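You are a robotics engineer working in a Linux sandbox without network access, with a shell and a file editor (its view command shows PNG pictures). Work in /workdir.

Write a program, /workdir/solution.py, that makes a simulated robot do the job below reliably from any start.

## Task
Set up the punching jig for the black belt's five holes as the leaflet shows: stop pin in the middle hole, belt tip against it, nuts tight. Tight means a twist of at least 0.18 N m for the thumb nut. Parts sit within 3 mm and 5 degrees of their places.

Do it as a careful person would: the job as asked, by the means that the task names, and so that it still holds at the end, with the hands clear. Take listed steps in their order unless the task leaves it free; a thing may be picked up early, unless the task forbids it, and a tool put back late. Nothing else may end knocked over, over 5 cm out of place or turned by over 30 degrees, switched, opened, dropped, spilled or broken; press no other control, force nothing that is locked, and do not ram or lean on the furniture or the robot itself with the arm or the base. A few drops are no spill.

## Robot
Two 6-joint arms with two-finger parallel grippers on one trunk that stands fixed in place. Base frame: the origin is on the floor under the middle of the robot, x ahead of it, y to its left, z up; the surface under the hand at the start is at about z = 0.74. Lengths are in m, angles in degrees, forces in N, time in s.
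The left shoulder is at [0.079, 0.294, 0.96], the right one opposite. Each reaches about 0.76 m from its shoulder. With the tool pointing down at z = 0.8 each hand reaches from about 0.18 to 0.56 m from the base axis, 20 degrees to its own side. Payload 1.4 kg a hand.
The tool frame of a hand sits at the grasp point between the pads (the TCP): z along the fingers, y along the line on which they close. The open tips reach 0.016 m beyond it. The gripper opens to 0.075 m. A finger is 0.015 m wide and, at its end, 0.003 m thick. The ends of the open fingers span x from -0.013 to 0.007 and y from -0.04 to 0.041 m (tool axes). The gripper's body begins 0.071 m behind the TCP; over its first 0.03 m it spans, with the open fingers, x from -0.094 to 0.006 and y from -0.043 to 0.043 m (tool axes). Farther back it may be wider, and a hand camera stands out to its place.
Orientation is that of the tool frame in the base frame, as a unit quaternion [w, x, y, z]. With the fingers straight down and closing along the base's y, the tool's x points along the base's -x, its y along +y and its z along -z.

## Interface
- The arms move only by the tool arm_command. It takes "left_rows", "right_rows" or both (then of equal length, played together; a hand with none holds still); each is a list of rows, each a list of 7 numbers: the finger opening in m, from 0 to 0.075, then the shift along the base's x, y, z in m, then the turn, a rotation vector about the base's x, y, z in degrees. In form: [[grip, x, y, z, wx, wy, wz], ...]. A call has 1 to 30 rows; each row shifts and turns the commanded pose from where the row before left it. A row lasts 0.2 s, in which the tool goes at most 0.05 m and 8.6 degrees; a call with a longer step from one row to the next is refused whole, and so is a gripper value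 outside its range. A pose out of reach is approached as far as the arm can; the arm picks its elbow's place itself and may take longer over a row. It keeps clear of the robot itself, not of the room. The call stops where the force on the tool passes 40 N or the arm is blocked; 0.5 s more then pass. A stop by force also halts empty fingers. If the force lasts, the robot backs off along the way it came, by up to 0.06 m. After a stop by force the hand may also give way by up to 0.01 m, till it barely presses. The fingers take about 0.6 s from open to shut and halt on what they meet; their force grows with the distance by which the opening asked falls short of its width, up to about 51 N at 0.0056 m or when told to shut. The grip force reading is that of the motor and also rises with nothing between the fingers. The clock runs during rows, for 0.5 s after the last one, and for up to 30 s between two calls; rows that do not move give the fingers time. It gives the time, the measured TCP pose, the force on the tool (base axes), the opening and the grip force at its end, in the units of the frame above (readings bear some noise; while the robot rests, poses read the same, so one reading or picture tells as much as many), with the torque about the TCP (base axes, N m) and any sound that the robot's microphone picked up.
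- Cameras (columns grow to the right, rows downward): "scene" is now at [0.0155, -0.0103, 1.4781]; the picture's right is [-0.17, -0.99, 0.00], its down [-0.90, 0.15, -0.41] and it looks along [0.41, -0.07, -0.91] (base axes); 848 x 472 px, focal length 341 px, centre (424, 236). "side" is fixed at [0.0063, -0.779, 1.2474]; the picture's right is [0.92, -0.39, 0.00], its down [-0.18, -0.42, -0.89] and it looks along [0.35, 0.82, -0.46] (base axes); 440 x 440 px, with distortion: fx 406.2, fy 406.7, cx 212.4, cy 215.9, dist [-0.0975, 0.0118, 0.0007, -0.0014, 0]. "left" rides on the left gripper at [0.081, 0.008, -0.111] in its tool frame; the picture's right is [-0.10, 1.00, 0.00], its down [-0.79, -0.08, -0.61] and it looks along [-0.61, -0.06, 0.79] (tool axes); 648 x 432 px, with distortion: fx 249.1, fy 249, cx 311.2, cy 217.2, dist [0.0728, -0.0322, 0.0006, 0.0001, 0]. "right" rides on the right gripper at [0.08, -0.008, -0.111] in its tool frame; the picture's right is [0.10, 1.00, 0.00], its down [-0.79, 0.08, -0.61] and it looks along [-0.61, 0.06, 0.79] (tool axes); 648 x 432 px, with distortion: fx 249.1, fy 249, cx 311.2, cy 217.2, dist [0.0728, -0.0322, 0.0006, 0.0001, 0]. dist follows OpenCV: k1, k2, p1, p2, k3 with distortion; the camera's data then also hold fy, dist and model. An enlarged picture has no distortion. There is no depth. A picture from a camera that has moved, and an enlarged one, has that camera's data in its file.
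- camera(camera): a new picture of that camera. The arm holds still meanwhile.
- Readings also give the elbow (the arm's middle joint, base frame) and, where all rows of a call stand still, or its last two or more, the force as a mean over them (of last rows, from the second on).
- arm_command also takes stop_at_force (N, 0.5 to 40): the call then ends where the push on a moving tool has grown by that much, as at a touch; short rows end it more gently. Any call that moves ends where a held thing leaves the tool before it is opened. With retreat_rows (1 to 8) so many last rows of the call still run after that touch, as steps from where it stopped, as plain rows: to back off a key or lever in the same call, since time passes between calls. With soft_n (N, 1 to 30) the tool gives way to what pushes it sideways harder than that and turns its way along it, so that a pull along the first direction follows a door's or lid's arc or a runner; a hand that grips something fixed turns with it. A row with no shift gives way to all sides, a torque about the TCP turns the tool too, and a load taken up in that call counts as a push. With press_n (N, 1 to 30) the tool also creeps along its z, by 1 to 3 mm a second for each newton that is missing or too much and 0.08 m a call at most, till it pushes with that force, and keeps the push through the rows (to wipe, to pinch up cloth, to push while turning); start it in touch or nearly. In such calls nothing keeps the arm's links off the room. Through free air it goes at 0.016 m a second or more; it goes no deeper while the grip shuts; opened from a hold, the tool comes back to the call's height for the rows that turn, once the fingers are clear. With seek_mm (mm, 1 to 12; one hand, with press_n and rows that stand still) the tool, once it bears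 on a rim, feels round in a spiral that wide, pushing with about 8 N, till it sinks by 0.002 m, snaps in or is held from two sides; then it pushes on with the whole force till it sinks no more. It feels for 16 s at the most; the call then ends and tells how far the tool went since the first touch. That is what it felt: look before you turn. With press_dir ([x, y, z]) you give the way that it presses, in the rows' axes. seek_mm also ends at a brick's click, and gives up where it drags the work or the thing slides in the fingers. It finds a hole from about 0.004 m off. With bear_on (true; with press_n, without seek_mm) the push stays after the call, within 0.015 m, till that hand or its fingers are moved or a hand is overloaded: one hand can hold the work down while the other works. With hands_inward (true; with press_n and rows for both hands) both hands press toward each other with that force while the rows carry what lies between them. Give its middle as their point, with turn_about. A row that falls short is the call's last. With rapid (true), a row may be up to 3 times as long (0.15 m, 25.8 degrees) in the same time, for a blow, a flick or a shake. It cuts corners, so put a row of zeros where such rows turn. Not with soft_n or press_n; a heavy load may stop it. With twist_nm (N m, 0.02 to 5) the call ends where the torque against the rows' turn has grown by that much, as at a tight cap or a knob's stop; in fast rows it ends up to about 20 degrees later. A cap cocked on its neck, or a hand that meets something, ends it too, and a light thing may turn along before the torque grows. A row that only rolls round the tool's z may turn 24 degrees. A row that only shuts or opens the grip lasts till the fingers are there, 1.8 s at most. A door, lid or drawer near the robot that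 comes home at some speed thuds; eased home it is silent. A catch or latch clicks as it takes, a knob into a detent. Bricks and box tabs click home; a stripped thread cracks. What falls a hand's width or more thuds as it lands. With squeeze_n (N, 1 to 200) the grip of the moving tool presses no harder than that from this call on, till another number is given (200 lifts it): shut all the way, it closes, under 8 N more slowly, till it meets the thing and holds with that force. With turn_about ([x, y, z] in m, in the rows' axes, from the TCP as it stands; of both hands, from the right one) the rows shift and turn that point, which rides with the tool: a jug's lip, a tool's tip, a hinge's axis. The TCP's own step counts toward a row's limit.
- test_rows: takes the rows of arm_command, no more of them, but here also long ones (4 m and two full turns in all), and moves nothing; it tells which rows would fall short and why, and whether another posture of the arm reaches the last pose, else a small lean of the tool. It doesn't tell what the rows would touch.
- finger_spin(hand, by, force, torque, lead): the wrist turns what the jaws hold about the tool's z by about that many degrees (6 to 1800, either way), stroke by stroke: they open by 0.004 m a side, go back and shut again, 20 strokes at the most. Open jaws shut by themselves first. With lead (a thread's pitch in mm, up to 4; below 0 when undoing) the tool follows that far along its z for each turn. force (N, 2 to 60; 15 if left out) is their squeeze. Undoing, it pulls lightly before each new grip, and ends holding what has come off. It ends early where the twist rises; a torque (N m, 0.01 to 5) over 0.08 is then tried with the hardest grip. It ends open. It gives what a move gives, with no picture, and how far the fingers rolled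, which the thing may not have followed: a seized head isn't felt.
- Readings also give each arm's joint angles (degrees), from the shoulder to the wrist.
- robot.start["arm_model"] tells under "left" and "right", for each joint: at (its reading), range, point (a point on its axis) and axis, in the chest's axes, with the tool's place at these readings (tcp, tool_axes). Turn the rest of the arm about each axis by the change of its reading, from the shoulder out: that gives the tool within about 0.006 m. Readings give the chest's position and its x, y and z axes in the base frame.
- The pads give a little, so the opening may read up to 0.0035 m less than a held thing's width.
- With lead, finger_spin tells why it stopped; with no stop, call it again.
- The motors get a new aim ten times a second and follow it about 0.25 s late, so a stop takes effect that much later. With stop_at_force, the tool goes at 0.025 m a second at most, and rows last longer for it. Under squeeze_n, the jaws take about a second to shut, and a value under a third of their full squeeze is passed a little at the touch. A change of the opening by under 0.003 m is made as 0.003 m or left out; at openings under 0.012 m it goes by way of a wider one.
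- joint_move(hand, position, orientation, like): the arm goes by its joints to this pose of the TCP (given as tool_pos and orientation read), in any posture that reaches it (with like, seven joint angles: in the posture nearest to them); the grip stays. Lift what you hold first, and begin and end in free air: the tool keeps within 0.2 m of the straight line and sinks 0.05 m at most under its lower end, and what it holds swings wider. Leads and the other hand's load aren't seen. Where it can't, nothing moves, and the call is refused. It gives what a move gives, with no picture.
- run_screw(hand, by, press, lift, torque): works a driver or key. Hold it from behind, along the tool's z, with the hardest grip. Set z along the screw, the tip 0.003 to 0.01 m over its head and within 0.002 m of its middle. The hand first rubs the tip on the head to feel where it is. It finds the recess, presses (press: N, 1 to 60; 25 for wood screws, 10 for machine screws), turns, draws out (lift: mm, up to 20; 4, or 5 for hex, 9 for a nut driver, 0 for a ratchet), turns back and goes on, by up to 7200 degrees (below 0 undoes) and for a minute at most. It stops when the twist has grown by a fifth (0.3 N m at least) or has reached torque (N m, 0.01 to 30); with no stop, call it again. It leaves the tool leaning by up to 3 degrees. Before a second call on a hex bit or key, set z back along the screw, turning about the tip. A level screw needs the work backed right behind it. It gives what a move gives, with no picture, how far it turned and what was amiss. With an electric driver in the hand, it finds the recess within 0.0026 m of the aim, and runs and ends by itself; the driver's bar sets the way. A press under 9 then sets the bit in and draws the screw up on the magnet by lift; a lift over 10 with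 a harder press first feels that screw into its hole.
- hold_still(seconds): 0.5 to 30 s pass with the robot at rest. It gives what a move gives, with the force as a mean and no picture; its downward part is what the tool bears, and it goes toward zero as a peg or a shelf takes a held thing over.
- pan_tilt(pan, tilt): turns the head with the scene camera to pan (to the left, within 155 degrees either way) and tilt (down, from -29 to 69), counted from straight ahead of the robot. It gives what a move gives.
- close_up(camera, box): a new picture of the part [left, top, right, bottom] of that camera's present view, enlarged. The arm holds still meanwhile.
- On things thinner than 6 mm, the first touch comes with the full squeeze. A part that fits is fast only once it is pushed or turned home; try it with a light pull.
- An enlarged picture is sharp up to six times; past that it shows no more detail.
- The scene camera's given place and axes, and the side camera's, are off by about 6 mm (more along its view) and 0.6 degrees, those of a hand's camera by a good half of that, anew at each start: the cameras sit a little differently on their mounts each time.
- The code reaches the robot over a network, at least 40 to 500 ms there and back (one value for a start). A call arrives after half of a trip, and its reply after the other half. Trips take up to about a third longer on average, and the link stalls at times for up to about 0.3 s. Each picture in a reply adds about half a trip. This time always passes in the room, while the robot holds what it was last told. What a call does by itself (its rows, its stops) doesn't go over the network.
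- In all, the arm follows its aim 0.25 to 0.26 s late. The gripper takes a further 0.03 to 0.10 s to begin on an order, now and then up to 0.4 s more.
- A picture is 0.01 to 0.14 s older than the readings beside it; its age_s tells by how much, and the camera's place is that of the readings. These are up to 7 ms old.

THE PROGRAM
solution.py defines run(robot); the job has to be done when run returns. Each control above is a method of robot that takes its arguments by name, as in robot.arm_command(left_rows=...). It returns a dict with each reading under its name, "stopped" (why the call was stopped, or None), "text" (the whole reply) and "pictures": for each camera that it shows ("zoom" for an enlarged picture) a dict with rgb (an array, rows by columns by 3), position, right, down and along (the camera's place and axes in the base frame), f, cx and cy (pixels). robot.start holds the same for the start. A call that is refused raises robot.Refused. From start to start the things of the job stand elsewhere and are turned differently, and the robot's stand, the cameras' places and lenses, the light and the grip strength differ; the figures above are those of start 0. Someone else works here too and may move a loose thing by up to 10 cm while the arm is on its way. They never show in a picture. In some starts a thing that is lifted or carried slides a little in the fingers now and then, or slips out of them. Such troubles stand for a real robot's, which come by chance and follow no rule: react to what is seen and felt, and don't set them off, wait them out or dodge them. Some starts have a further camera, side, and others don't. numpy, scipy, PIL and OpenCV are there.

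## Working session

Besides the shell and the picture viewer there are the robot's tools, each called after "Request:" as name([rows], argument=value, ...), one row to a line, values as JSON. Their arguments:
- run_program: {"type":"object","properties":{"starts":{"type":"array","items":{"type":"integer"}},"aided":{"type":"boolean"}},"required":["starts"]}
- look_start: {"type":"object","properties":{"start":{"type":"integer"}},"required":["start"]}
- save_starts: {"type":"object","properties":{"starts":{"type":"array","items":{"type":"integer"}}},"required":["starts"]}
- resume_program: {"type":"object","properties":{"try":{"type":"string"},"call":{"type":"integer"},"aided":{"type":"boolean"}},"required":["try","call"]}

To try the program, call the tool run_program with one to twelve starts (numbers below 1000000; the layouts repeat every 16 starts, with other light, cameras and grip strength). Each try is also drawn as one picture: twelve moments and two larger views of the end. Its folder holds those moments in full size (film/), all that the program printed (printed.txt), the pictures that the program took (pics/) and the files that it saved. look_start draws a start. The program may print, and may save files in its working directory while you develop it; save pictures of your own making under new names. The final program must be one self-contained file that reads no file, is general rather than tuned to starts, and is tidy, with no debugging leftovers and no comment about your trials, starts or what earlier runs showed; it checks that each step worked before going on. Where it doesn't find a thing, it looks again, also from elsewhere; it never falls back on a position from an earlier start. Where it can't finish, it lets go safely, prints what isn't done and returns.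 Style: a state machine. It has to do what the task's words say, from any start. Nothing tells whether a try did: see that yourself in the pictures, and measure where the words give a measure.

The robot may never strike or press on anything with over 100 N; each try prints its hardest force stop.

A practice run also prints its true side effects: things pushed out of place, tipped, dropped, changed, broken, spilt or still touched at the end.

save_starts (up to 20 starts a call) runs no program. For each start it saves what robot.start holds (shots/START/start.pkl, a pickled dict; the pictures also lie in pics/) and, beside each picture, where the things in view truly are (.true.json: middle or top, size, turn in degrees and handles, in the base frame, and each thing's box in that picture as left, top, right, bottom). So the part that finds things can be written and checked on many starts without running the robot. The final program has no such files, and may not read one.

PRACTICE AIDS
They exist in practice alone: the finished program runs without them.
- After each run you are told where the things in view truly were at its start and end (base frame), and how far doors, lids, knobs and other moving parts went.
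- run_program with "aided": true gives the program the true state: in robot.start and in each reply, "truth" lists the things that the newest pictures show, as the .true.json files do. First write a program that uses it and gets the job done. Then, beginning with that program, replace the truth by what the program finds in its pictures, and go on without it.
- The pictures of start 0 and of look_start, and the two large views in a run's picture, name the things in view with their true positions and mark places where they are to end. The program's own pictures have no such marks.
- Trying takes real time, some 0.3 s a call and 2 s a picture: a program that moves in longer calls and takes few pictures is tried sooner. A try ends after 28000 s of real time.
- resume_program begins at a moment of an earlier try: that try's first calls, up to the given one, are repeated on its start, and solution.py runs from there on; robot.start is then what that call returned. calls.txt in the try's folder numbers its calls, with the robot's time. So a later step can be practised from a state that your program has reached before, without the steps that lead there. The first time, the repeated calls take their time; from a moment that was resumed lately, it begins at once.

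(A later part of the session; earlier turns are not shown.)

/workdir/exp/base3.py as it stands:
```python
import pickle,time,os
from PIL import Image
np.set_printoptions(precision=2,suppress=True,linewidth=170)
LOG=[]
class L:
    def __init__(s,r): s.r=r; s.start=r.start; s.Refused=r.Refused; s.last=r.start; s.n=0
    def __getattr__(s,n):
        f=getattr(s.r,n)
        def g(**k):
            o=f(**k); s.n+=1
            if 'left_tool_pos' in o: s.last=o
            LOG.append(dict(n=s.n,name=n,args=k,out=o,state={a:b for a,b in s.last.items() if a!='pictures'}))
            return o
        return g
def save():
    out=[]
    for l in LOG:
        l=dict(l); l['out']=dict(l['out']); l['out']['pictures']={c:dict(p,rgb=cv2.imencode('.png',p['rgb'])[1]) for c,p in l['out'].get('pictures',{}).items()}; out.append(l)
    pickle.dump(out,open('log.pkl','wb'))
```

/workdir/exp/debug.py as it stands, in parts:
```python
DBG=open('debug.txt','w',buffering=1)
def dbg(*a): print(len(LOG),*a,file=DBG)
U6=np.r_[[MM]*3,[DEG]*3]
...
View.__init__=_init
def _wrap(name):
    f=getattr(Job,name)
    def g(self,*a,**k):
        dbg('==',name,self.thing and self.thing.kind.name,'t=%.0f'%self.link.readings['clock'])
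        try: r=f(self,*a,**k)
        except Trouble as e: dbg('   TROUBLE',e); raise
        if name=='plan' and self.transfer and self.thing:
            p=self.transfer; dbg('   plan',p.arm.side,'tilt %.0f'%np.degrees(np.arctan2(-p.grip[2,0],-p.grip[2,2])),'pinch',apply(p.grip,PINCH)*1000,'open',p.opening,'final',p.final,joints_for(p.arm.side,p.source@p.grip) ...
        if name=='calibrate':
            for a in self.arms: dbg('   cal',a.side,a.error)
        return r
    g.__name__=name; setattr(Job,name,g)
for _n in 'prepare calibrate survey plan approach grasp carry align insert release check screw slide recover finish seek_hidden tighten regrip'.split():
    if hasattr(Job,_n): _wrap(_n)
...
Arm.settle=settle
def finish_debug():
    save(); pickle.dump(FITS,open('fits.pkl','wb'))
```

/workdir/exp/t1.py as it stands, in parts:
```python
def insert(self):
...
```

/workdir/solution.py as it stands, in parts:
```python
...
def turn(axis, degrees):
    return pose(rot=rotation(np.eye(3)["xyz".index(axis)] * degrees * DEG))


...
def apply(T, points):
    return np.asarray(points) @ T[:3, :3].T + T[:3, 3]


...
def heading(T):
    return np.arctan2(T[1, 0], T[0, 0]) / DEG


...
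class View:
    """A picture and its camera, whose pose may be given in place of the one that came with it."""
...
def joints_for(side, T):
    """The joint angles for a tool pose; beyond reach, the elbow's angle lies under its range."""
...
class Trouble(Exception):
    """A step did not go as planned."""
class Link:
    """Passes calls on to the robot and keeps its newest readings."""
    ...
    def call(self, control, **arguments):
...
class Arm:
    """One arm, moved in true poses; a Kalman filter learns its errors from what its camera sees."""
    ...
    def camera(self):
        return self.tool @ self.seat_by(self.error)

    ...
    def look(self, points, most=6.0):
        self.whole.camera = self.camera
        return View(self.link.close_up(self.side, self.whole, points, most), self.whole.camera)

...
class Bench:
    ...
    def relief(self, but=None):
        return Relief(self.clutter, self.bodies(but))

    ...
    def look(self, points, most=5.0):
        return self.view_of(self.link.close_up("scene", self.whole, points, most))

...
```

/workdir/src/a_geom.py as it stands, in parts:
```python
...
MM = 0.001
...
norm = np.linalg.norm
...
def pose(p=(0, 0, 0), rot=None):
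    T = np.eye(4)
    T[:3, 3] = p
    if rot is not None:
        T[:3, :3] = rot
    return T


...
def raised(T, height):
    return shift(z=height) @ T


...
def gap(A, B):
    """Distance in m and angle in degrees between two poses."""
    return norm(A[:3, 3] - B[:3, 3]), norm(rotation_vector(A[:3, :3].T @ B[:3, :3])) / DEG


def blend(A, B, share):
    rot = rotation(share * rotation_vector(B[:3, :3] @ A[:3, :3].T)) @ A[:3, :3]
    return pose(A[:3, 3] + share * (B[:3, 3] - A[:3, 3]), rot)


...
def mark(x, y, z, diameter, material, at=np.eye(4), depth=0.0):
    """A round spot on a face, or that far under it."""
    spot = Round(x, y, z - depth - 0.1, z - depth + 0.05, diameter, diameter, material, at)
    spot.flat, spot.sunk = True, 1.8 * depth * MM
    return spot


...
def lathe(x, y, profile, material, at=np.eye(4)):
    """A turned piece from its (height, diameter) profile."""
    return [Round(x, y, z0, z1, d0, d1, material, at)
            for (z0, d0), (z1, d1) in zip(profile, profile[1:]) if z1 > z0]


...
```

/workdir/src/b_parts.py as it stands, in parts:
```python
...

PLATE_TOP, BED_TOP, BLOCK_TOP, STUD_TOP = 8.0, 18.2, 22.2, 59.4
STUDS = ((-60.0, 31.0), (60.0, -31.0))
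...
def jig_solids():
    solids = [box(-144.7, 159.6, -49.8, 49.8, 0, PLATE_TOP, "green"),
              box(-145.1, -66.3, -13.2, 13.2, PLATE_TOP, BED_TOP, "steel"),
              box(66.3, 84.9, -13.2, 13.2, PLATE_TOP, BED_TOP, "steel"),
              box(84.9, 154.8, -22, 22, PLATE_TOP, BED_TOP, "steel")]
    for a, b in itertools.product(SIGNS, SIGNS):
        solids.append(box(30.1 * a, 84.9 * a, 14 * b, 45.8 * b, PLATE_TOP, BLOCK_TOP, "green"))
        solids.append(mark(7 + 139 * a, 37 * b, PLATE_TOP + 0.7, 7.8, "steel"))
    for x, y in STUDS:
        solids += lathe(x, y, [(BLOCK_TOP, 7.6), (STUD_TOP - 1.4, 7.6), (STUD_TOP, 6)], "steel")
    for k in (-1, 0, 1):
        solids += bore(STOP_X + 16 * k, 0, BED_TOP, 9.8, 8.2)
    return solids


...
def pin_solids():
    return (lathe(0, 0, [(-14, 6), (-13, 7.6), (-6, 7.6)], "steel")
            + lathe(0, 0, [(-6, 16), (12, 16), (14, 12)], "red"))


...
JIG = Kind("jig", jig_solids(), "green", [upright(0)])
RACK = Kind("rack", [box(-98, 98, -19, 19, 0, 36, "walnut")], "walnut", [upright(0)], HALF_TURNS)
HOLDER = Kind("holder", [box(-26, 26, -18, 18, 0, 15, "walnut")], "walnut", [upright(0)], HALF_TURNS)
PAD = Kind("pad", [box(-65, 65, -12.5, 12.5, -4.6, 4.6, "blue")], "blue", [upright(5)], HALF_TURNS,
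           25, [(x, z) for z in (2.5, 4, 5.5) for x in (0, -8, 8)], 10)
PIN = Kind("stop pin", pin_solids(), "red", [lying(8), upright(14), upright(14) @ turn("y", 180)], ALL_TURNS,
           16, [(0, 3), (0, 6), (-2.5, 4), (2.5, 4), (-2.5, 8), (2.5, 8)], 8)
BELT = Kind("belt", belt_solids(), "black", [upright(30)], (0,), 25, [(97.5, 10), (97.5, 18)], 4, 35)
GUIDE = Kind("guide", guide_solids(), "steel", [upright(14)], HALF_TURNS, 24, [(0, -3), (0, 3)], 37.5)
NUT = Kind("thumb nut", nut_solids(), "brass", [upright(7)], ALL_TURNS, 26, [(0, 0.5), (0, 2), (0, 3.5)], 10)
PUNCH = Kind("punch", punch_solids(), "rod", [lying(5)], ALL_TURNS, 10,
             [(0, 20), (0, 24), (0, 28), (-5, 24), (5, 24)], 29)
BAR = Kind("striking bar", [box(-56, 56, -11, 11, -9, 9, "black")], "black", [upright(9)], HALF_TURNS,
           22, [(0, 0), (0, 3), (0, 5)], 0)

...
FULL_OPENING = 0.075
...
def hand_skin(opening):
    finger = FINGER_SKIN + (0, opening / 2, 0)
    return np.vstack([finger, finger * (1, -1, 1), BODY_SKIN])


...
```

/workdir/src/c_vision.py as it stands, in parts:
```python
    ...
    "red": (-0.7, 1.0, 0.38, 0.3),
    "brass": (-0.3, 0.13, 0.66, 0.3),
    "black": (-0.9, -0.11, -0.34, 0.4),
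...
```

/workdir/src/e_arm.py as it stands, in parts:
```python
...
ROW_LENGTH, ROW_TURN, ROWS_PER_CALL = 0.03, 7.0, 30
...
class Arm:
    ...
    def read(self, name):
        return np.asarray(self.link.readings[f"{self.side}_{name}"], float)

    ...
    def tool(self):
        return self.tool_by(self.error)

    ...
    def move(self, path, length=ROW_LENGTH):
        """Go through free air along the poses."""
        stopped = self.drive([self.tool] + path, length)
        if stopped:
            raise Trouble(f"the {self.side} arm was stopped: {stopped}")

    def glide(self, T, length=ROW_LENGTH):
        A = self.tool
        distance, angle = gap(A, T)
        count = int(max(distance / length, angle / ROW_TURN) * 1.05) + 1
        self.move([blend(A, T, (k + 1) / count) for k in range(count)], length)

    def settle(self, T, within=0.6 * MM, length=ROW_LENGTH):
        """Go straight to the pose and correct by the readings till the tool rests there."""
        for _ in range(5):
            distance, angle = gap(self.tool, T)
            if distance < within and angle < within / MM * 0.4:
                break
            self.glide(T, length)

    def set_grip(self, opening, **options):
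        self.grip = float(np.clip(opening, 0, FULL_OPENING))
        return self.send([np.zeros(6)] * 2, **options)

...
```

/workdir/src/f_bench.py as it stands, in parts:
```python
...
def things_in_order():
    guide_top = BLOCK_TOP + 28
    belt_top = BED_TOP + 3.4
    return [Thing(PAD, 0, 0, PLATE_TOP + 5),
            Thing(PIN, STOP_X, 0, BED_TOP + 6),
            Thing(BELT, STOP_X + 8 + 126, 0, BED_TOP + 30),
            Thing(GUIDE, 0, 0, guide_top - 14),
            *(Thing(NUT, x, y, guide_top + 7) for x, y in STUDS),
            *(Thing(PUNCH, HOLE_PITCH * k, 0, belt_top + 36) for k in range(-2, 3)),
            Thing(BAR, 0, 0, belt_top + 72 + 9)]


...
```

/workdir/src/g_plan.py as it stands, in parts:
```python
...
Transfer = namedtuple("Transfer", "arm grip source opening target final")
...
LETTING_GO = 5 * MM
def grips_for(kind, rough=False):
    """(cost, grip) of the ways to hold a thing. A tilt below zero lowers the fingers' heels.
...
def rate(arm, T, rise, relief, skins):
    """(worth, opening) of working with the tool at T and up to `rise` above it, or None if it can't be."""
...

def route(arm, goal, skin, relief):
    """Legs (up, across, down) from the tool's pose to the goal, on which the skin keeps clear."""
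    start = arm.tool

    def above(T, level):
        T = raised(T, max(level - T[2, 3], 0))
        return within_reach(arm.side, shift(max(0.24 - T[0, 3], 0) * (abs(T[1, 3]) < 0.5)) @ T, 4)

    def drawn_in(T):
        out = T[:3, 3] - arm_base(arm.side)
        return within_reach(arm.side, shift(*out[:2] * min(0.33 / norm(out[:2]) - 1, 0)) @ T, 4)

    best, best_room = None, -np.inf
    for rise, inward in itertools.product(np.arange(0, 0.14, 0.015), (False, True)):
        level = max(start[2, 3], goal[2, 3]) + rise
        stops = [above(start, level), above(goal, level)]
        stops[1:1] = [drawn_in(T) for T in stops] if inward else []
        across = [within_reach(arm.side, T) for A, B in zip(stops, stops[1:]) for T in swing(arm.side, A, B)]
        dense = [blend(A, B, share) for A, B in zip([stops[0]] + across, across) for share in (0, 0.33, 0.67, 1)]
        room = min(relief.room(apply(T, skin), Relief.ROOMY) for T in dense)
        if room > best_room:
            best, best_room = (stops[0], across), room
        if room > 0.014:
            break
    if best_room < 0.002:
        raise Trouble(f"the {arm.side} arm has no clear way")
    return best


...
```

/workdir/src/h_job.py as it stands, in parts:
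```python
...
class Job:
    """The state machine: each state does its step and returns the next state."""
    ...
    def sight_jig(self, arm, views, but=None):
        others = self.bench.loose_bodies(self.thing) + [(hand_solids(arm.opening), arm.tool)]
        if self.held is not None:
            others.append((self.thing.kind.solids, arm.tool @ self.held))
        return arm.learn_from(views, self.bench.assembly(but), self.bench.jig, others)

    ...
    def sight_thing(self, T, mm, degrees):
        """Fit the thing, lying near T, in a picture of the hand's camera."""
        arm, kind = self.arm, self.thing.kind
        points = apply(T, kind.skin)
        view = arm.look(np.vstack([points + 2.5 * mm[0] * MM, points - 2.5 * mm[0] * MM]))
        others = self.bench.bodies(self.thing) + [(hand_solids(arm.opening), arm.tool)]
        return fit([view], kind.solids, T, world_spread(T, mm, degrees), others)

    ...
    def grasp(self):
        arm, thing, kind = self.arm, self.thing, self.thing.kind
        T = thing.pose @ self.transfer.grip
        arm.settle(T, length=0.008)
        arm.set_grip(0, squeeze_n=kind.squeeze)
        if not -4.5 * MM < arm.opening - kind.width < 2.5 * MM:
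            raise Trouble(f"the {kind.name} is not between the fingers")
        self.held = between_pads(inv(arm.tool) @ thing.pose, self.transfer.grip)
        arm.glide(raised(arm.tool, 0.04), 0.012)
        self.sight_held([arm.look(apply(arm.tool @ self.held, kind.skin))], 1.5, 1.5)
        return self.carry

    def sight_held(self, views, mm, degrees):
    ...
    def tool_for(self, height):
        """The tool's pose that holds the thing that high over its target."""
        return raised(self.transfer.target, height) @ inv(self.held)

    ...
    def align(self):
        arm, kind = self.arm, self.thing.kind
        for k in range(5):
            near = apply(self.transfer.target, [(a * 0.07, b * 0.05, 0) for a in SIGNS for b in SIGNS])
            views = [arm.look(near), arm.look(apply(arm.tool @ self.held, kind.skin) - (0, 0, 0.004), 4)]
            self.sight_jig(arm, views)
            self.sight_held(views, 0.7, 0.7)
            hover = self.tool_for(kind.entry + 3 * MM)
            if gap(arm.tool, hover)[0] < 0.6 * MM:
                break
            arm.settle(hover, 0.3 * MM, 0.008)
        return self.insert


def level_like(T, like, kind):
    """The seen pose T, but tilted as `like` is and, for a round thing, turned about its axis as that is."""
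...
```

View /tmp/m.png

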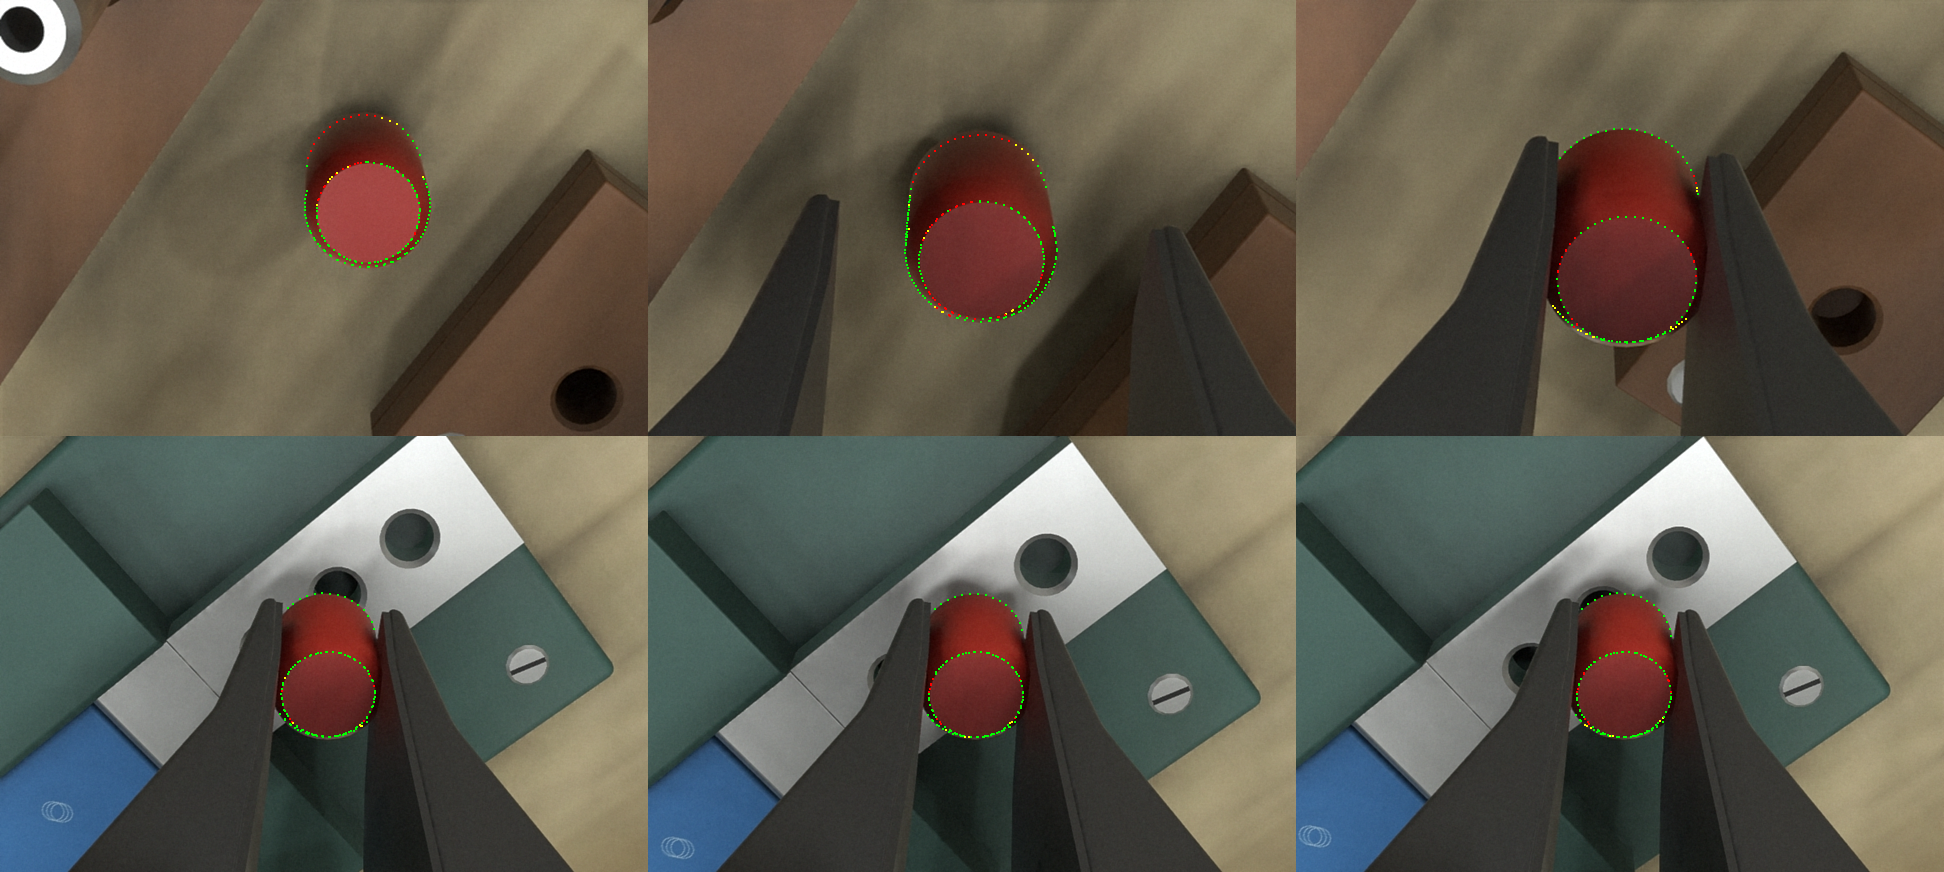

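```bash
cd /workdir && grep -E "down aim|up aim|open |opening|== insert" runs/010_start0/debug.txt | cut -c1-110 | awk 'NR<=100'; cat runs/010_start0/printed.txt | tail -5; tail -3 runs/010_start0/calls.txt
```

```text
71    plan left tilt -0 pinch [0. 0. 4.] open 0.039 final True [ -8.  49.  86.  44.  -0. -43.] [-48.  63.  58.
126 opening 0.0239 force 51.0
127    down aim 11.8 is [-0.07 -0.35 11.83] [-1.5  1.8  0.4] None
128    down aim 10.3 is [-0.2   0.06 10.74] [-0.1  0.7  0.6] None
129    down aim 8.8 is [-0.73  0.08  8.16] [-2.1  3.1 -0.4] None
130    down aim 7.3 is [-0.64  0.08  8.16] [0.5 0.7 0.4] None
131    down aim 5.8 is [-0.77  0.09  6.17] [-1.  -0.6  0.7] None
132    down aim 4.3 is [-0.69  0.1   5.08] [0.5 0.5 0.3] None
133    down aim 2.8 is [-0.71  0.21  3.59] [-0.8  0.4  0.5] None
134    down aim 1.3 is [-0.53  0.33  2.  ] [ 0.2 -0.9  0.7] None
135    down aim -0.2 is [-0.66  0.64  0.81] [ 0.5 -0.7  1.8] None
136    down aim -1.7 is [-0.67  0.64  0.52] [ 0.3 -0.2  2.9] None
137    down aim -3.2 is [-0.88  0.34 -0.18] [0.8 0.  6.1] None
138    down aim -4.7 is [-0.89  0.35 -0.48] [-0.2 -0.1  7.3] None
139    down aim -6.2 is [-1.2  -0.05 -0.58] [ 3.7 -3.4 10.4] None
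140    up aim -4.7 is [-1.21  0.15 -0.57] [ 2.  -1.8  9.2] None
141    up aim -3.2 is [-1.02  0.25 -0.27] [ 1.9 -1.8  6. ] None
142    up aim -1.7 is [-1.22 -0.16  0.24] [-2.7  2.4  2.3] None
143    open [-1.45  0.95 -1.34] [0.1 0.4 0.1] 0.03
161    plan right tilt -10 pinch [0. 0. 6.] open 0.03 final True [ 17.  33. 117.  28. -10. 104.] [ 41.  68.  4
212 opening 0.0146 force 50.9
213    down aim 9.7 is [ 0.35  0.27 10.52] [-2.1 -2.3 -1.1] None
214    down aim 8.2 is [ 0.26  0.67 10.03] [-1.2 -1.5  0.9] None
215    down aim 6.7 is [-0.7  -0.    7.58] [2.  1.8 0.6] None
216    down aim 5.2 is [-0.88 -0.38  6.09] [ 2.3  2.8 -0.1] None
217    down aim 3.7 is [-0.28 -0.08  5.59] [0.6 0.8 0.3] None
218    down aim 2.2 is [ 0.02 -0.07  3.79] [ 1.5  1.7 -0.1] None
219    down aim 0.7 is [0.14 0.25 3.26] [-0.4  0.4 -0.5] None
220    down aim -0.8 is [-0.24  0.25  1.69] [-2.3 -1.4  0.7] None
221    down aim -2.3 is [-0.04 -0.13 -1.7 ] [-5.  -4.6  0.3] None
222    down aim -3.8 is [ 0.17  0.17 -2.3 ] [-1.7 -1.5  0.5] None
223    down aim -5.3 is [ 0.08  0.27 -2.5 ] [0.  0.3 1.5] None
224    down aim -6.8 is [-0.19  0.6  -2.82] [3.1 1.8 4.1] None
225    up aim -5.3 is [-0.08  0.34 -2.54] [3.4 1.8 3.5] None
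226    up aim -3.8 is [ 0.07  0.39 -1.73] [6.4 5.5 0.2] None
227    up aim -2.3 is [-0.41  0.19 -1.39] [-0.5 -0.3 -0.4] None
228    open [-0.32 -0.79 -2.55] [-3.9 -3.4  0.4] 0.0204
246    plan right tilt -20 pinch [97.5  0.  10. ] open 0.039 final True [ 50.  28. 125.  45.  -7.  20.] [ 38. 
288 opening 0.0249 force 31.2
289    down aim 5.6 is [-0.68  0.19  6.59] [ 0.5 -0.1  0.1] None
290    down aim 4.1 is [-0.31  0.58  5.08] [-0.3  0.   0.1] None
291    down aim 2.6 is [-0.34  0.57  3.27] [ 0.4  0.4 -0.4] None
292    down aim 1.1 is [-0.26  0.37  2.06] [-0.4  0.6  0.7] None
293    down aim -0.4 is [-0.18  0.65  0.45] [ 0.3 -0.2  0.9] None
294    down aim -1.9 is [-0.2   0.75 -0.46] [-1.  -0.3  2.2] None
295    down aim -3.4 is [-0.4   0.57 -0.54] [2.7 2.4 4.3] None
296    down aim -4.9 is [-0.2  -0.87 -0.9 ] [2.7 2.8 6.4] None
297    down aim -6.4 is [-0.5  -0.87 -1.38] [-2.1 -0.4  5.7] None
298    up aim -4.9 is [-0.42 -0.69 -0.98] [-0.6 -1.4  4.3] None
299    up aim -3.4 is [-0.25 -0.8  -0.68] [-1.6 -0.3  2.5] None
300    up aim -1.9 is [-0.27 -0.8  -0.48] [-2.1 -1.   0.7] None
301    open [-0.81 -1.82 -1.21] [ 0.  -0.6 -2.4] 0.03
316    plan left tilt -0 pinch [ 0.  0. -3.] open 0.038 final True [-22.  18. 142.  20.  -0. -42.] [-48.  61. 
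370 opening 0.0239 force 51.2
371    down aim 38.8 is [ 0.14  0.14 39.96] [ 1.3 -2.7 -3.7] None
372    down aim 37.3 is [ 0.02  0.13 37.98] [ 5.8 -6.  -4. ] None
373    down aim 35.8 is [ 0.12  0.23 37.19] [ 1.9 -1.5 -4.1] None
374    down aim 34.3 is [-0.1   0.65 34.92] [ 1.5 -1.5 -3.4] None
375    down aim 32.8 is [ 0.21  0.44 34.73] [-0.5  0.2 -3.7] None
376    down aim 31.3 is [-0.1   0.76 32.26] [-3.9  4.4 -3.7] None
377    down aim 27.3 is [ 0.18  0.68 28.69] [-1.4  2.9 -4.1] None
378    down aim 23.3 is [-0.23  0.39 26.41] [ 0.3  0.2 -3.3] None
379    down aim 19.3 is [-0.14  0.21 21.94] [-0.5  0.5 -3.2] None
380    down aim 15.3 is [ 0.14  0.23 18.06] [-0.3  0.4 -2.7] None
381    down aim 11.3 is [ 0.01  0.67 13.2 ] [-2.6  3.3 -3.4] None
382    down aim 7.3 is [-0.1   0.18 10.32] [-0.5 -0.1 -3.1] None
383    down aim 3.3 is [0.08 0.4  5.95] [-0.8  0.  -3.4] None
384    down aim 1.8 is [0.09 0.1  4.06] [ 0.6 -0.3 -2.2] None
385    down aim 0.3 is [-0.12  0.41  2.78] [-1.2  0.7 -3.2] None
386    down aim -1.2 is [-0.23  0.72  0.9 ] [ 1.5 -3.5 -2.3] None
387    down aim -2.7 is [-0.23  0.72  0.51] [-2.3  2.4 -2.6] None
388    down aim -4.2 is [-0.44  0.73 -0.08] [ 0.7 -1.1  1.4] None
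389    down aim -5.7 is [-0.44  0.73 -0.37] [-1.7  2.2  2.8] None
390    down aim -7.2 is [-0.73  0.42 -0.46] [0.2 0.8 3.3] None
391    up aim -5.7 is [-0.82  0.22  0.04] [-1.9  1.8  1.9] None
392    up aim -4.2 is [-0.82  0.12  0.15] [-2.5  3.  -0.4] None
393    up aim -2.7 is [-0.32  0.01  0.54] [ 1.3 -2.2 -1.1] None
394    open [0.18 1.2  0.47] [ 1.9 -1.3 -1. ] 0.0288
396 466.8 s arm_command
397 466.9 s close_up
398 467.3 s close_up
```

View /workdir/runs/010_start0/film.png

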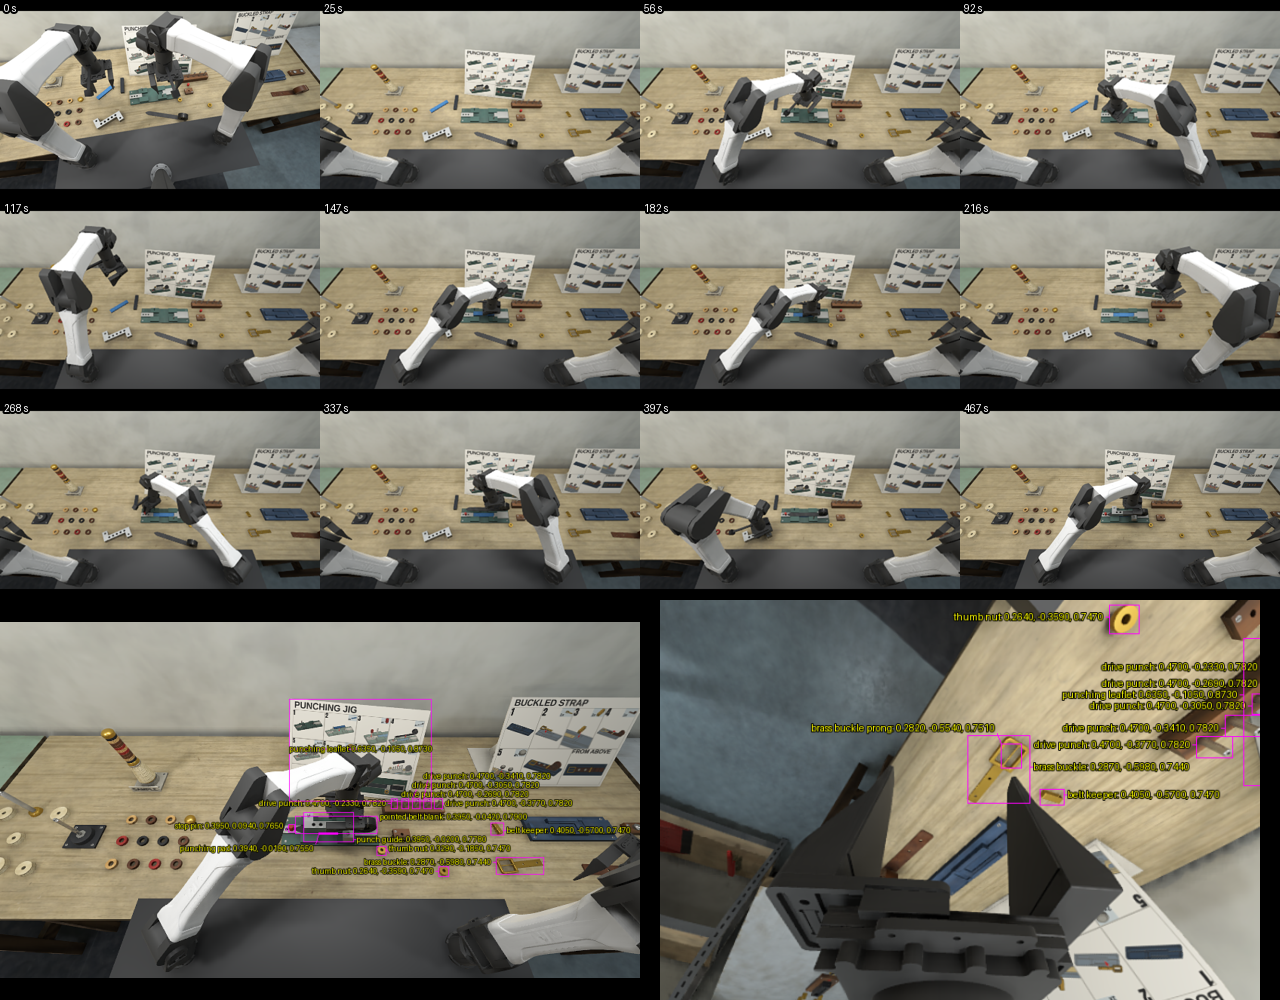

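```bash
cd /workdir && python - <<'EOF'
import re
def sub(f,a,b,n=1):
    s=open(f).read(); assert s.count(a)>=1,(f,a); s=s.replace(a,b) if n==0 else s.replace(a,b,n); open(f,'w').write(s)
b='src/b_parts.py'
sub(b,"8.0, 18.2, 22.2, 59.4","10.0, 20.1, 24.1, 61.4")
sub(b,"-49.8, 49.8, 0, PLATE_TOP","-49.8, 49.8, 2, PLATE_TOP")
sub(b,"""    return (lathe(0, 0, [(-14, 6), (-13, 7.6), (-6, 7.6)], "steel")
            + lathe(0, 0, [(-6, 16), (12, 16), (14, 12)], "red"))""","""    return (lathe(0, 0, [(-14, 6), (-13, 7.6), (-5, 7.6)], "steel")
            + lathe(0, 0, [(-5, 16), (11, 16), (14, 13)], "red") + [mark(0, 0, 14, 13, "red top")])""")
sub(b,"(-2.5, 8), (2.5, 8)], 8)","(-2.5, 8), (2.5, 8)], 9)")
sub(b,"[(0, 3), (0, 6), (-2.5, 4)","[(0, 3), (0, 6), (-2.5, 4)")
sub('src/c_vision.py','''    "brass": (''','''    "red top": (-0.5, 0.7, 0.15, 0.4),
    "brass": (''')
sub('src/f_bench.py',"BED_TOP + 6)","BED_TOP + 5)")
e='src/e_arm.py'
s=open(e).read()
a=s.index("    def settle("); z=s.index("    def set_grip(")
s=s[:a]+'''    def settle(self, T, within=0.7 * MM, length=ROW_LENGTH):
        """Go straight to the pose and correct by the readings till the tool rests there."""
        for _ in range(4):
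            distance, angle = norm((T - self.tool)[:3, 3] * (1, 1, 0.5)), gap(self.tool, T)[1]
            if distance < within and angle < within / MM * 0.7:
                break
            self.glide(T if distance > 2 * MM or angle > 2 else blend(self.tool, T, 0.7), length)

    def step(self, T):
        """Shift the aim as far as the pose is from the tool; how far the tool fell short of that is returned."""
        self.move([T])
        return (T - self.tool)[:3, 3]

    def lower(self, T, rim=0.0, floor=0.0):
        """Go down toward the pose in short steps till the tool bears on something or is at `floor` over it.

        The tool is steered till it is at `rim` over the pose. Its height over the pose is returned.
        """
        forces, lags = [self.read("ft_force")[2]], [0.0]
        while (height := self.tool[2, 3] - T[2, 3]) > floor + 0.6 * MM:
            clear = min(abs(height - rim + MM) - 2 * MM, height - 2 * MM if floor < 0 else height - floor)
            aim = blend(self.tool, raised(T, height), 0.4 * (height > rim))
            lags.append(lags[-1] - self.step(raised(aim, -np.clip(clear, 1.5 * MM, 5 * MM)))[2])
            forces.append(self.read("ft_force")[2])
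            lag, push = lags[-1] - max(min(lags[-8:]), 0), forces[-1] - np.median(forces[:-1])
            if lag > 6.5 * MM or (lag > 2.2 * MM and push > 4):
                height = self.tool[2, 3] - T[2, 3]
                self.step(raised(self.tool, lag - MM))
                break
        return height

'''+s[z:]
open(e,'w').write(s)
EOF
python - <<'EOF'
import sys; sys.path.insert(0,'/workdir/tools')
from dev import *
import os
print(os.listdir('/workdir/runs/009_start10'))
print(open('/workdir/runs/009_start10/printed.txt').read()[:1500])
EOF
```

```text
['film', 'calls.txt', 'solution.py', 'printed.txt', 'pics', 'film.png']
0 0 0.755 camz 0.873 own 0.167 right hand would fall short: row 16, 17, 18, 19, 20, 21, 22, 23, 24, 25, 26, 27, 28, 29, 30 (row 16: the arm would meet the robot's body; short by 0.007 m and 0.0 degrees; no clear posture reaches the last pose from here)
0 0 0.79 camz 0.908 own 0.153 right hand would fall short: row 19, 20, 21, 22, 23, 24, 25, 26, 27, 28, 29, 30 (row 19: the arm would meet the robot's body; short by 0.003 m and 0.0
0 0 0.83 camz 0.948 own 0.111 right hand would fall short: row 16, 17, 18, 19, 20, 21, 22, 23, 24, 25, 26, 27, 28, 29, 30 (row 16: the arm would meet the robot's body; short by 0.0
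0 0 0.87 camz 0.988 own 0.097 right hand would fall short: row 20, 21, 22, 23, 24, 25, 26, 27, 28, 29, 30 (row 20: the arm would meet the robot's body; short by 0.009 m and 0.0 deg
0 0 0.91 camz 1.028 own 0.097 right hand would fall short: row 26, 27, 28, 29, 30 (row 26: the arm would meet the robot's body; short by 0.007 m and 0.0 degrees; no clear posture r
0 -30 0.755 camz 0.900 own 0.097 right hand would fall short: row 24, 25, 26, 27, 28, 29, 30 (row 24: the arm would meet the robot's body; short by 0.01 m and 0.0 degrees; no clear po
0 -30 0.79 camz 0.935 own 0.097 right hand would fall short: row 21, 22, 23, 24, 25, 26, 27, 28, 29, 30 (row 21: the arm would meet the robot's body; short by 0.01 m and 0.0 degrees;
0 -30 0.83 camz 0.975 own 0.097 right hand would fall short: row 19, 20, 21, 22, 23, 24, 25, 26, 27, 28, 29, 30 (row 19: the arm would meet the robot's body
```

```bash
cd /workdir && python - <<'EOF'
def sub(f,a,b,n=1):
    s=open(f).read(); assert s.count(a)>=1,(f,a); s=s.replace(a,b) if n==0 else s.replace(a,b,n); open(f,'w').write(s)
p='src/g_plan.py'
sub(p,'''def route(arm''','''def plan_strokes(arms, nut, relief):
    """The arm and its tool poses, clockwise round the nut, for the longest stroke that is handy."""
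    skins = [(opening, hand_skin(opening)) for opening in (NUT.width + 2 * LETTING_GO,)]
    best, best_worth = None, -np.inf
    for arm, (cost, grip) in itertools.product(arms, grips_for(NUT)):
        ring = [pose(nut[:3, 3]) @ turn("z", -yaw) @ grip for yaw in range(0, 360, 6)]
        ratings = [rate(arm, T, 0.03, relief, skins) for T in ring]
        for usable, run in itertools.groupby(zip(ring * 2, ratings * 2), lambda pair: pair[1] is not None):
            run = list(run)
            for first in range(max(len(run) - 25, 1) if usable and len(run) > 5 else 0):
                poses, rated = zip(*run[first:first + 26])
                worth = np.mean([rating[0] for rating in rated]) + 0.08 * len(poses) - cost
                if worth > best_worth:
                    best, best_worth = (arm, list(poses)), worth
    if best is None:
        raise Trouble("no hand can turn the nut")
    return best


def route(arm''')
h='src/h_job.py'
sub(h,'''        arm.settle(T, length=0.008)
        arm.set_grip(0,''','''        arm.lower(T)
        arm.set_grip(0,''')
sub(h,'''        for k in range(5):
            near''','''        for k in range(4):
            near''')
sub(h,'''            self.sight_held(views, 0.7, 0.7)
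            hover = self.tool_for(kind.entry + 3 * MM)
            if gap(arm.tool, hover)[0] < 0.6 * MM:
                break
            arm.settle(hover, 0.3 * MM, 0.008)
        return self.insert
''','''            self.sight_held(views, *((0.7, 0.7) if k else (3, 4)))
            hover = self.tool_for(kind.entry + 4 * MM)
            if norm((hover - arm.tool)[:3, 3] * (1, 1, 0.3)) < MM and gap(hover, arm.tool)[1] < 0.8:
                break
            arm.settle(hover, length=0.008)
        return self.insert

    def insert(self):
        kind = self.thing.kind
        height = self.arm.lower(self.tool_for(0), kind.entry * self.transfer.final, -4 * MM)
        if kind is NUT and self.transfer.final:
            return self.screw
        if height > 2.5 * MM:
            raise Trouble(f"the {kind.name} does not go down into its place")
        return self.slide if kind is BELT and self.transfer.final else self.release

    def slide(self):
        """Push the belt's tip up to the stop pin."""
        arm, way = self.arm, -self.bench.jig[:3, 0]
        lag = 0.0
        for _ in range(8):
            lag += arm.step(pose(1.5 * MM * way) @ arm.tool) @ way
            if lag > 4 * MM:
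                break
        arm.step(pose(-max(lag - 1.5 * MM, 0) * way) @ arm.tool)
        return self.release

    def release(self):
        arm, thing = self.arm, self.thing
        thing.pose = arm.tool @ self.held
        arm.set_grip(thing.kind.width + LETTING_GO)
        self.held = None
        arm.glide(raised(arm.tool, 0.04), 0.012)
        arm.set_grip(FULL_OPENING)
        return self.check if self.transfer.final else self.survey

    def check(self):
        arm, thing, target = self.arm, self.thing, self.transfer.target
        self.sight_jig(arm, [arm.look(apply(self.bench.jig, JIG.skin))])
        found = self.sight_thing(target, (2, 2, 2), (1, 1, 1))
        thing.pose, thing.placed = level_like(found.pose, target, thing.kind), True
        return self.plan if thing.kind is PUNCH else self.survey
''')
sub('src/b_parts.py',"[(0, 0), (0, 3), (0, 5)], 0)","[(0, 0), (0, 3), (0, 5)], 1)")
d='exp/debug.py'
s=open(d).read()
s=s.replace("        try: r=f(self,*a,**k)","        if name in SNAP: snapshot(self,name)\n        try: r=f(self,*a,**k)")
s=s.replace("def _wrap(name):",'''SNAP=('plan','screw','insert','recover','align')
KINDS={k.name:k for k in (JIG,RACK,HOLDER,PAD,PIN,BELT,GUIDE,NUT,PUNCH,BAR)}
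class _P(pickle.Pickler):
    def persistent_id(s,o):
        if isinstance(o,Kind): return ('k',o.name)
        if isinstance(o,Link): return ('link',)
        if isinstance(o,Relief): return ('none',)
        if isinstance(o,View): return ('v',cv2.imencode('.png',o.rgb)[1].tobytes() if o.size[0]>700 else None,tuple(o.size),tuple(o.f),tuple(o.centre),tuple(o.dist),o.camera.tolist())
        if isinstance(o,Transfer): return ('t',o.arm.side,*[np.asarray(v).tolist() for v in o[1:]])
        if isinstance(o,type) and o.__name__ in ('Job','Arm','Bench','Thing'): return ('c',o.__name__)
BASE=[0]
def snapshot(job,name):
    os.makedirs('snap',exist_ok=True)
    with open('snap/%04d_%s.pkl'%(len(LOG)+BASE[0],name),'wb') as f: _P(f).dump(job.__dict__)
def restore(robot,path):
    link=Link(robot); BASE[0]=int(os.path.basename(path)[:4])
    class U(pickle.Unpickler):
        def persistent_load(s,p):
            if p[0]=='k': return KINDS[p[1]]
            if p[0]=='link': return link
            if p[0]=='c': return globals()[p[1]]
            if p[0]=='t': return p
            if p[0]=='v':
                rgb=cv2.imdecode(np.frombuffer(p[1],np.uint8),1) if p[1] else np.zeros((*p[2][::-1],3),np.uint8)
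                return View(dict(rgb=rgb,f=p[3][0],fy=p[3][1],cx=p[4][0]+.5,cy=p[4][1]+.5,dist=p[5]),np.array(p[6]))
    job=Job.__new__(Job); job.__dict__=U(open(path,'rb')).load()
    if job.transfer:
        t=job.transfer; job.transfer=Transfer(job.arms[t[1]=='right'],*[np.array(v) if isinstance(v,list) else v for v in t[2:]])
        job.relief=job.bench.relief(job.thing)
    if 'left_tool_pos' not in link.readings: link.call('hold_still',seconds=0.5)
    return job
def _wrap(name):''')
s=s.replace("def dbg(*a): print(len(LOG),*a,file=DBG)","def dbg(*a): print(len(LOG)+BASE[0],*a,file=DBG)")
s=s.replace("def finish_debug",'''_step=Arm.step
def step(self,T):
    A=self.tool; r=_step(self,T); dbg('    step',(T-A)[:3,3]*1e3,'short',r*1e3,'F',self.read('ft_force')); return r
Arm.step=step
_lower=Arm.lower
def lower(self,T,*a,**k):
    r=_lower(self,T,*a,**k); dbg('  lower -> %.1f'%(r*1e3),'off',(self.tool-T)[:3,3]*1e3); return r
Arm.lower=lower
def finish_debug''')
s=s.replace("'prepare calibrate survey plan approach grasp carry align insert release check screw slide recover finish seek_hidden tighten regrip'.split()","'prepare calibrate survey plan approach grasp carry align insert release check screw slide recover finish seek_hidden tighten regrip inspect give_up scout set_down wrench'.split()")
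open(d,'w').write(s)
EOF
cat > exp/t2.py <<'EOF'
def screw(self):
    arm=self.arm; nut=self.transfer.target
    def rep(tag,s=None):
        N=arm.tool@self.held if self.held is not None else arm.tool
        dbg('   ',tag,'nut',(N-nut)[:3,3]*1e3,'yaw %.1f'%heading(arm.tool),'F',arm.read('ft_force'),'T',arm.read('torque'),'w',arm.opening,s,self.link.readings.get('sound',''))
    rep('start'); print(self.link.readings['text'])
    arm.set_grip(NUT.width+2*LETTING_GO); N=arm.tool@self.held; self.held=None
    arm.glide(raised(arm.tool,0.03),0.012)
    self.sight_jig(arm,[arm.look(apply(self.bench.jig,JIG.skin))]); f=self.sight_thing(N,(1.5,1.5,2),(2,2,1)); dbg('nut at',(f.pose-nut)[:3,3]*1e3,f.pose[:3,2])
    a2,ring=plan_strokes(self.arms,nut,self.relief); dbg('strokes',a2.side,len(ring),joints_for(a2.side,ring[0]),joints_for(a2.side,ring[-1]))
    snapshot(self,'nutfree')
    return None
Job.screw=screw; _wrap('screw')
def run(robot):
    try: Job(L(robot)).run()
    finally: finish_debug()
EOF
cat > tools/build.sh <<'EOF'
cd /workdir; cat src/*.py exp/base3.py exp/debug.py exp/$1.py > solution.py; python -m py_compile solution.py
EOF
sh tools/build.sh t2; df -h /workdir | tail -1
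```

```text
/dev/vda        252G  1.9G   80G   3% /
```

Request:
run_program(starts=[0,1])

```text
start 0: the program ran to its end; ended at 425 s after 336 calls; force stops 0; side effects: none; picture: runs/011_start0/film.png
truly, at the start (base frame, m): punching pad middle [0.464, 0.278, 0.745], turned 129.0 degrees; stop pin middle [0.425, -0.262, 0.754], turned 14.0 degrees; pointed belt blank middle [0.243, -0.081, 0.77], turned -108.0 degrees; punch guide middle [0.267, 0.252, 0.754], turned -64.0 degrees; drive punch middle [0.47, -0.233, 0.782], turned -90.0 degrees; drive punch middle [0.47, -0.269, 0.782], turned -90.0 degrees; drive punch middle [0.47, -0.305, 0.782], turned -90.0 degrees; drive punch middle [0.47, -0.341, 0.782], turned -90.0 degrees; drive punch middle [0.47, -0.377, 0.782], turned -90.0 degrees; striking bar middle [0.493, 0.168, 0.749], turned 179.0 degrees; thumb nut middle [0.329, -0.185, 0.747], turned -115.0 degrees; thumb nut middle [0.264, -0.359, 0.747], turned -118.0 degrees; leather washer middle [0.36, 0.433, 0.745], turned -90.0 degrees; leather washer middle [0.285, 0.433, 0.745], turned -90.0 degrees; brass pommel middle [0.435, 0.433, 0.749], turned -90.0 degrees; leather washer middle [0.36, 0.497, 0.745], turned -90.0 degrees
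truly, at the end (base frame, m): punching pad middle [0.395, -0.02, 0.755], turned 90.0 degrees; stop pin middle [0.395, 0.094, 0.765], turned -136.0 degrees; pointed belt blank middle [0.395, -0.04, 0.79], turned -90.0 degrees; punch guide middle [0.395, -0.019, 0.778], turned -90.0 degrees; drive punch middle [0.47, -0.233, 0.782], turned -90.0 degrees; drive punch middle [0.47, -0.269, 0.782], turned -90.0 degrees; drive punch middle [0.47, -0.305, 0.782], turned -90.0 degrees; drive punch middle [0.47, -0.341, 0.782], turned -90.0 degrees; drive punch middle [0.47, -0.377, 0.782], turned -90.0 degrees; striking bar middle [0.493, 0.168, 0.749], turned 179.0 degrees; thumb nut middle [0.329, -0.185, 0.747], turned -115.0 degrees; thumb nut middle [0.422, 0.046, 0.803], turned -114.0 degrees; punching leaflet middle [0.635, -0.105, 0.873], turned -98.0 degrees; leather washer middle [0.285, 0.561, 0.745], turned -90.0 degrees; leather washer middle [0.285, 0.497, 0.745], turned -90.0 degrees; leather washer middle [0.285, 0.625, 0.745], turned -90.0 degrees
truly, parts that move: brass buckle prong turns from 0 (shut) to 75 (open) degrees: -0 at the start, -0 to -0 on the way, -0 at the end
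clock: 421.2
left_tool_pos: [0.1411, 0.5545, 0.9798]
left_orientation: [0.008, -0.456, 0.89, -0.005]
left_ft_force: [-0.1, 0.0, -0.8]
left_torque: [0.02, 0.0, -0.03]
left_grip_width: 0.075
left_gripper_force: 0.1
left_joint angles: [-70.4, 7.8, 0.0, 96.2, 75.7, 89.0, -16.2]
left_elbow: [0.079, 0.3531, 1.222]
right_tool_pos: [0.4221, 0.0527, 0.824]
right_orientation: [-0.037, 0.506, 0.86, 0.058]
right_ft_force: [0.7, -0.2, 2.5]
right_torque: [-0.04, -0.01, 0.02]
right_grip_width: 0.0242
right_gripper_force: 51.0
right_joint angles: [37.2, 53.3, 0.0, 64.3, 57.8, 83.6, 98.5]
right_elbow: [0.2449, -0.1601, 1.1181]
right joints allow a turn about the tool's z of: [10.0, -90.0]
chest position: [0.0, -0.0, 0.9599]
chest axes: [[1.0, 0.0, 0.0], [0.0, 1.0, 0.0], [0.0, 0.0, 1.0]]
head pan, tilt: [0.0, 57.0]

start 1: the program ran to its end; ended at 549 s after 423 calls; force stops 0; side effects: none; picture: runs/011_start1/film.png
truly, at the start (base frame, m): punching pad middle [0.584, 0.36, 0.745], turned 162.0 degrees; stop pin middle [0.381, -0.285, 0.748], turned 100.0 degrees; pointed belt blank middle [0.312, -0.048, 0.77], turned -71.0 degrees; punch guide middle [0.291, 0.204, 0.754], turned 70.0 degrees; drive punch middle [0.52, -0.233, 0.782], turned -90.0 degrees; drive punch middle [0.52, -0.269, 0.782], turned -90.0 degrees; drive punch middle [0.52, -0.305, 0.782], turned -90.0 degrees; drive punch middle [0.52, -0.341, 0.782], turned -90.0 degrees; drive punch middle [0.52, -0.377, 0.782], turned -90.0 degrees; striking bar middle [0.508, 0.242, 0.749], turned 180.0 degrees; thumb nut middle [0.348, -0.248, 0.747], turned 101.0 degrees; thumb nut middle [0.284, -0.227, 0.747], turned -111.0 degrees; brass buckle prong middle [0.332, -0.554, 0.751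], turned to -0.0 degrees (shut 0.0, open 75.0); brass buckle middle [0.337, -0.598, 0.744], turned -84.0 degrees; belt keeper middle [0.455, -0.57, 0.747], turned -75.0 degrees; leather washer middle [0.335, 0.433, 0.745], turned -90.0 degrees
truly, at the end (base frame, m): punching pad middle [0.445, -0.021, 0.755], turned 90.0 degrees; stop pin middle [0.445, 0.094, 0.765], turned -124.0 degrees; pointed belt blank middle [0.445, -0.04, 0.79], turned -90.0 degrees; punch guide middle [0.445, -0.02, 0.778], turned -90.0 degrees; drive punch middle [0.52, -0.233, 0.782], turned -90.0 degrees; drive punch middle [0.52, -0.269, 0.782], turned -90.0 degrees; drive punch middle [0.52, -0.305, 0.782], turned -90.0 degrees; drive punch middle [0.52, -0.341, 0.782], turned -90.0 degrees; drive punch middle [0.52, -0.377, 0.782], turned -90.0 degrees; striking bar middle [0.508, 0.242, 0.749], turned 180.0 degrees; thumb nut middle [0.475, 0.048, 0.803], turned 24.0 degrees; thumb nut middle [0.284, -0.227, 0.747], turned -111.0 degrees; punching leaflet middle [0.698, -0.021, 0.873], turned -95.0 degrees; leather washer middle [0.335, 0.561, 0.745], turned -90.0 degrees; leather washer middle [0.335, 0.497, 0.745], turned -90.0 degrees; leather washer middle [0.335, 0.625, 0.745], turned -90.0 degrees
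truly, parts that move: brass buckle prong turns from 0 (shut) to 75 (open) degrees: -0 at the start, -0 to -0 on the way, -0 at the end
clock: 545.7
left_tool_pos: [0.1545, 0.5509, 0.9771]
left_orientation: [0.01, -0.492, 0.871, -0.013]
left_ft_force: [0.1, 0.4, 0.2]
left_torque: [0.01, -0.02, -0.05]
left_grip_width: 0.0745
left_gripper_force: 0.1
left_joint angles: [-69.0, 8.7, 0.0, 95.8, 75.6, 88.1, -10.0]
left_elbow: [0.0819, 0.3561, 1.2209]
right_tool_pos: [0.4744, 0.0418, 0.8204]
right_orientation: [-0.096, 0.592, 0.797, 0.071]
right_ft_force: [3.5, 1.6, 0.7]
right_torque: [0.02, -0.02, -0.01]
right_grip_width: 0.0243
right_gripper_force: 57.7
right_joint angles: [31.0, 63.6, 0.0, 47.4, 65.6, 76.7, 104.6]
right_elbow: [0.2801, -0.1681, 1.0769]
right joints allow a turn about the tool's z of: [10.0, -20.0]
chest position: [-0.0, -0.0, 0.9601]
chest axes: [[1.0, 0.0, 0.0], [0.0, 1.0, 0.0], [0.0, 0.0, 1.0]]
head pan, tilt: [0.0, 57.0]
```

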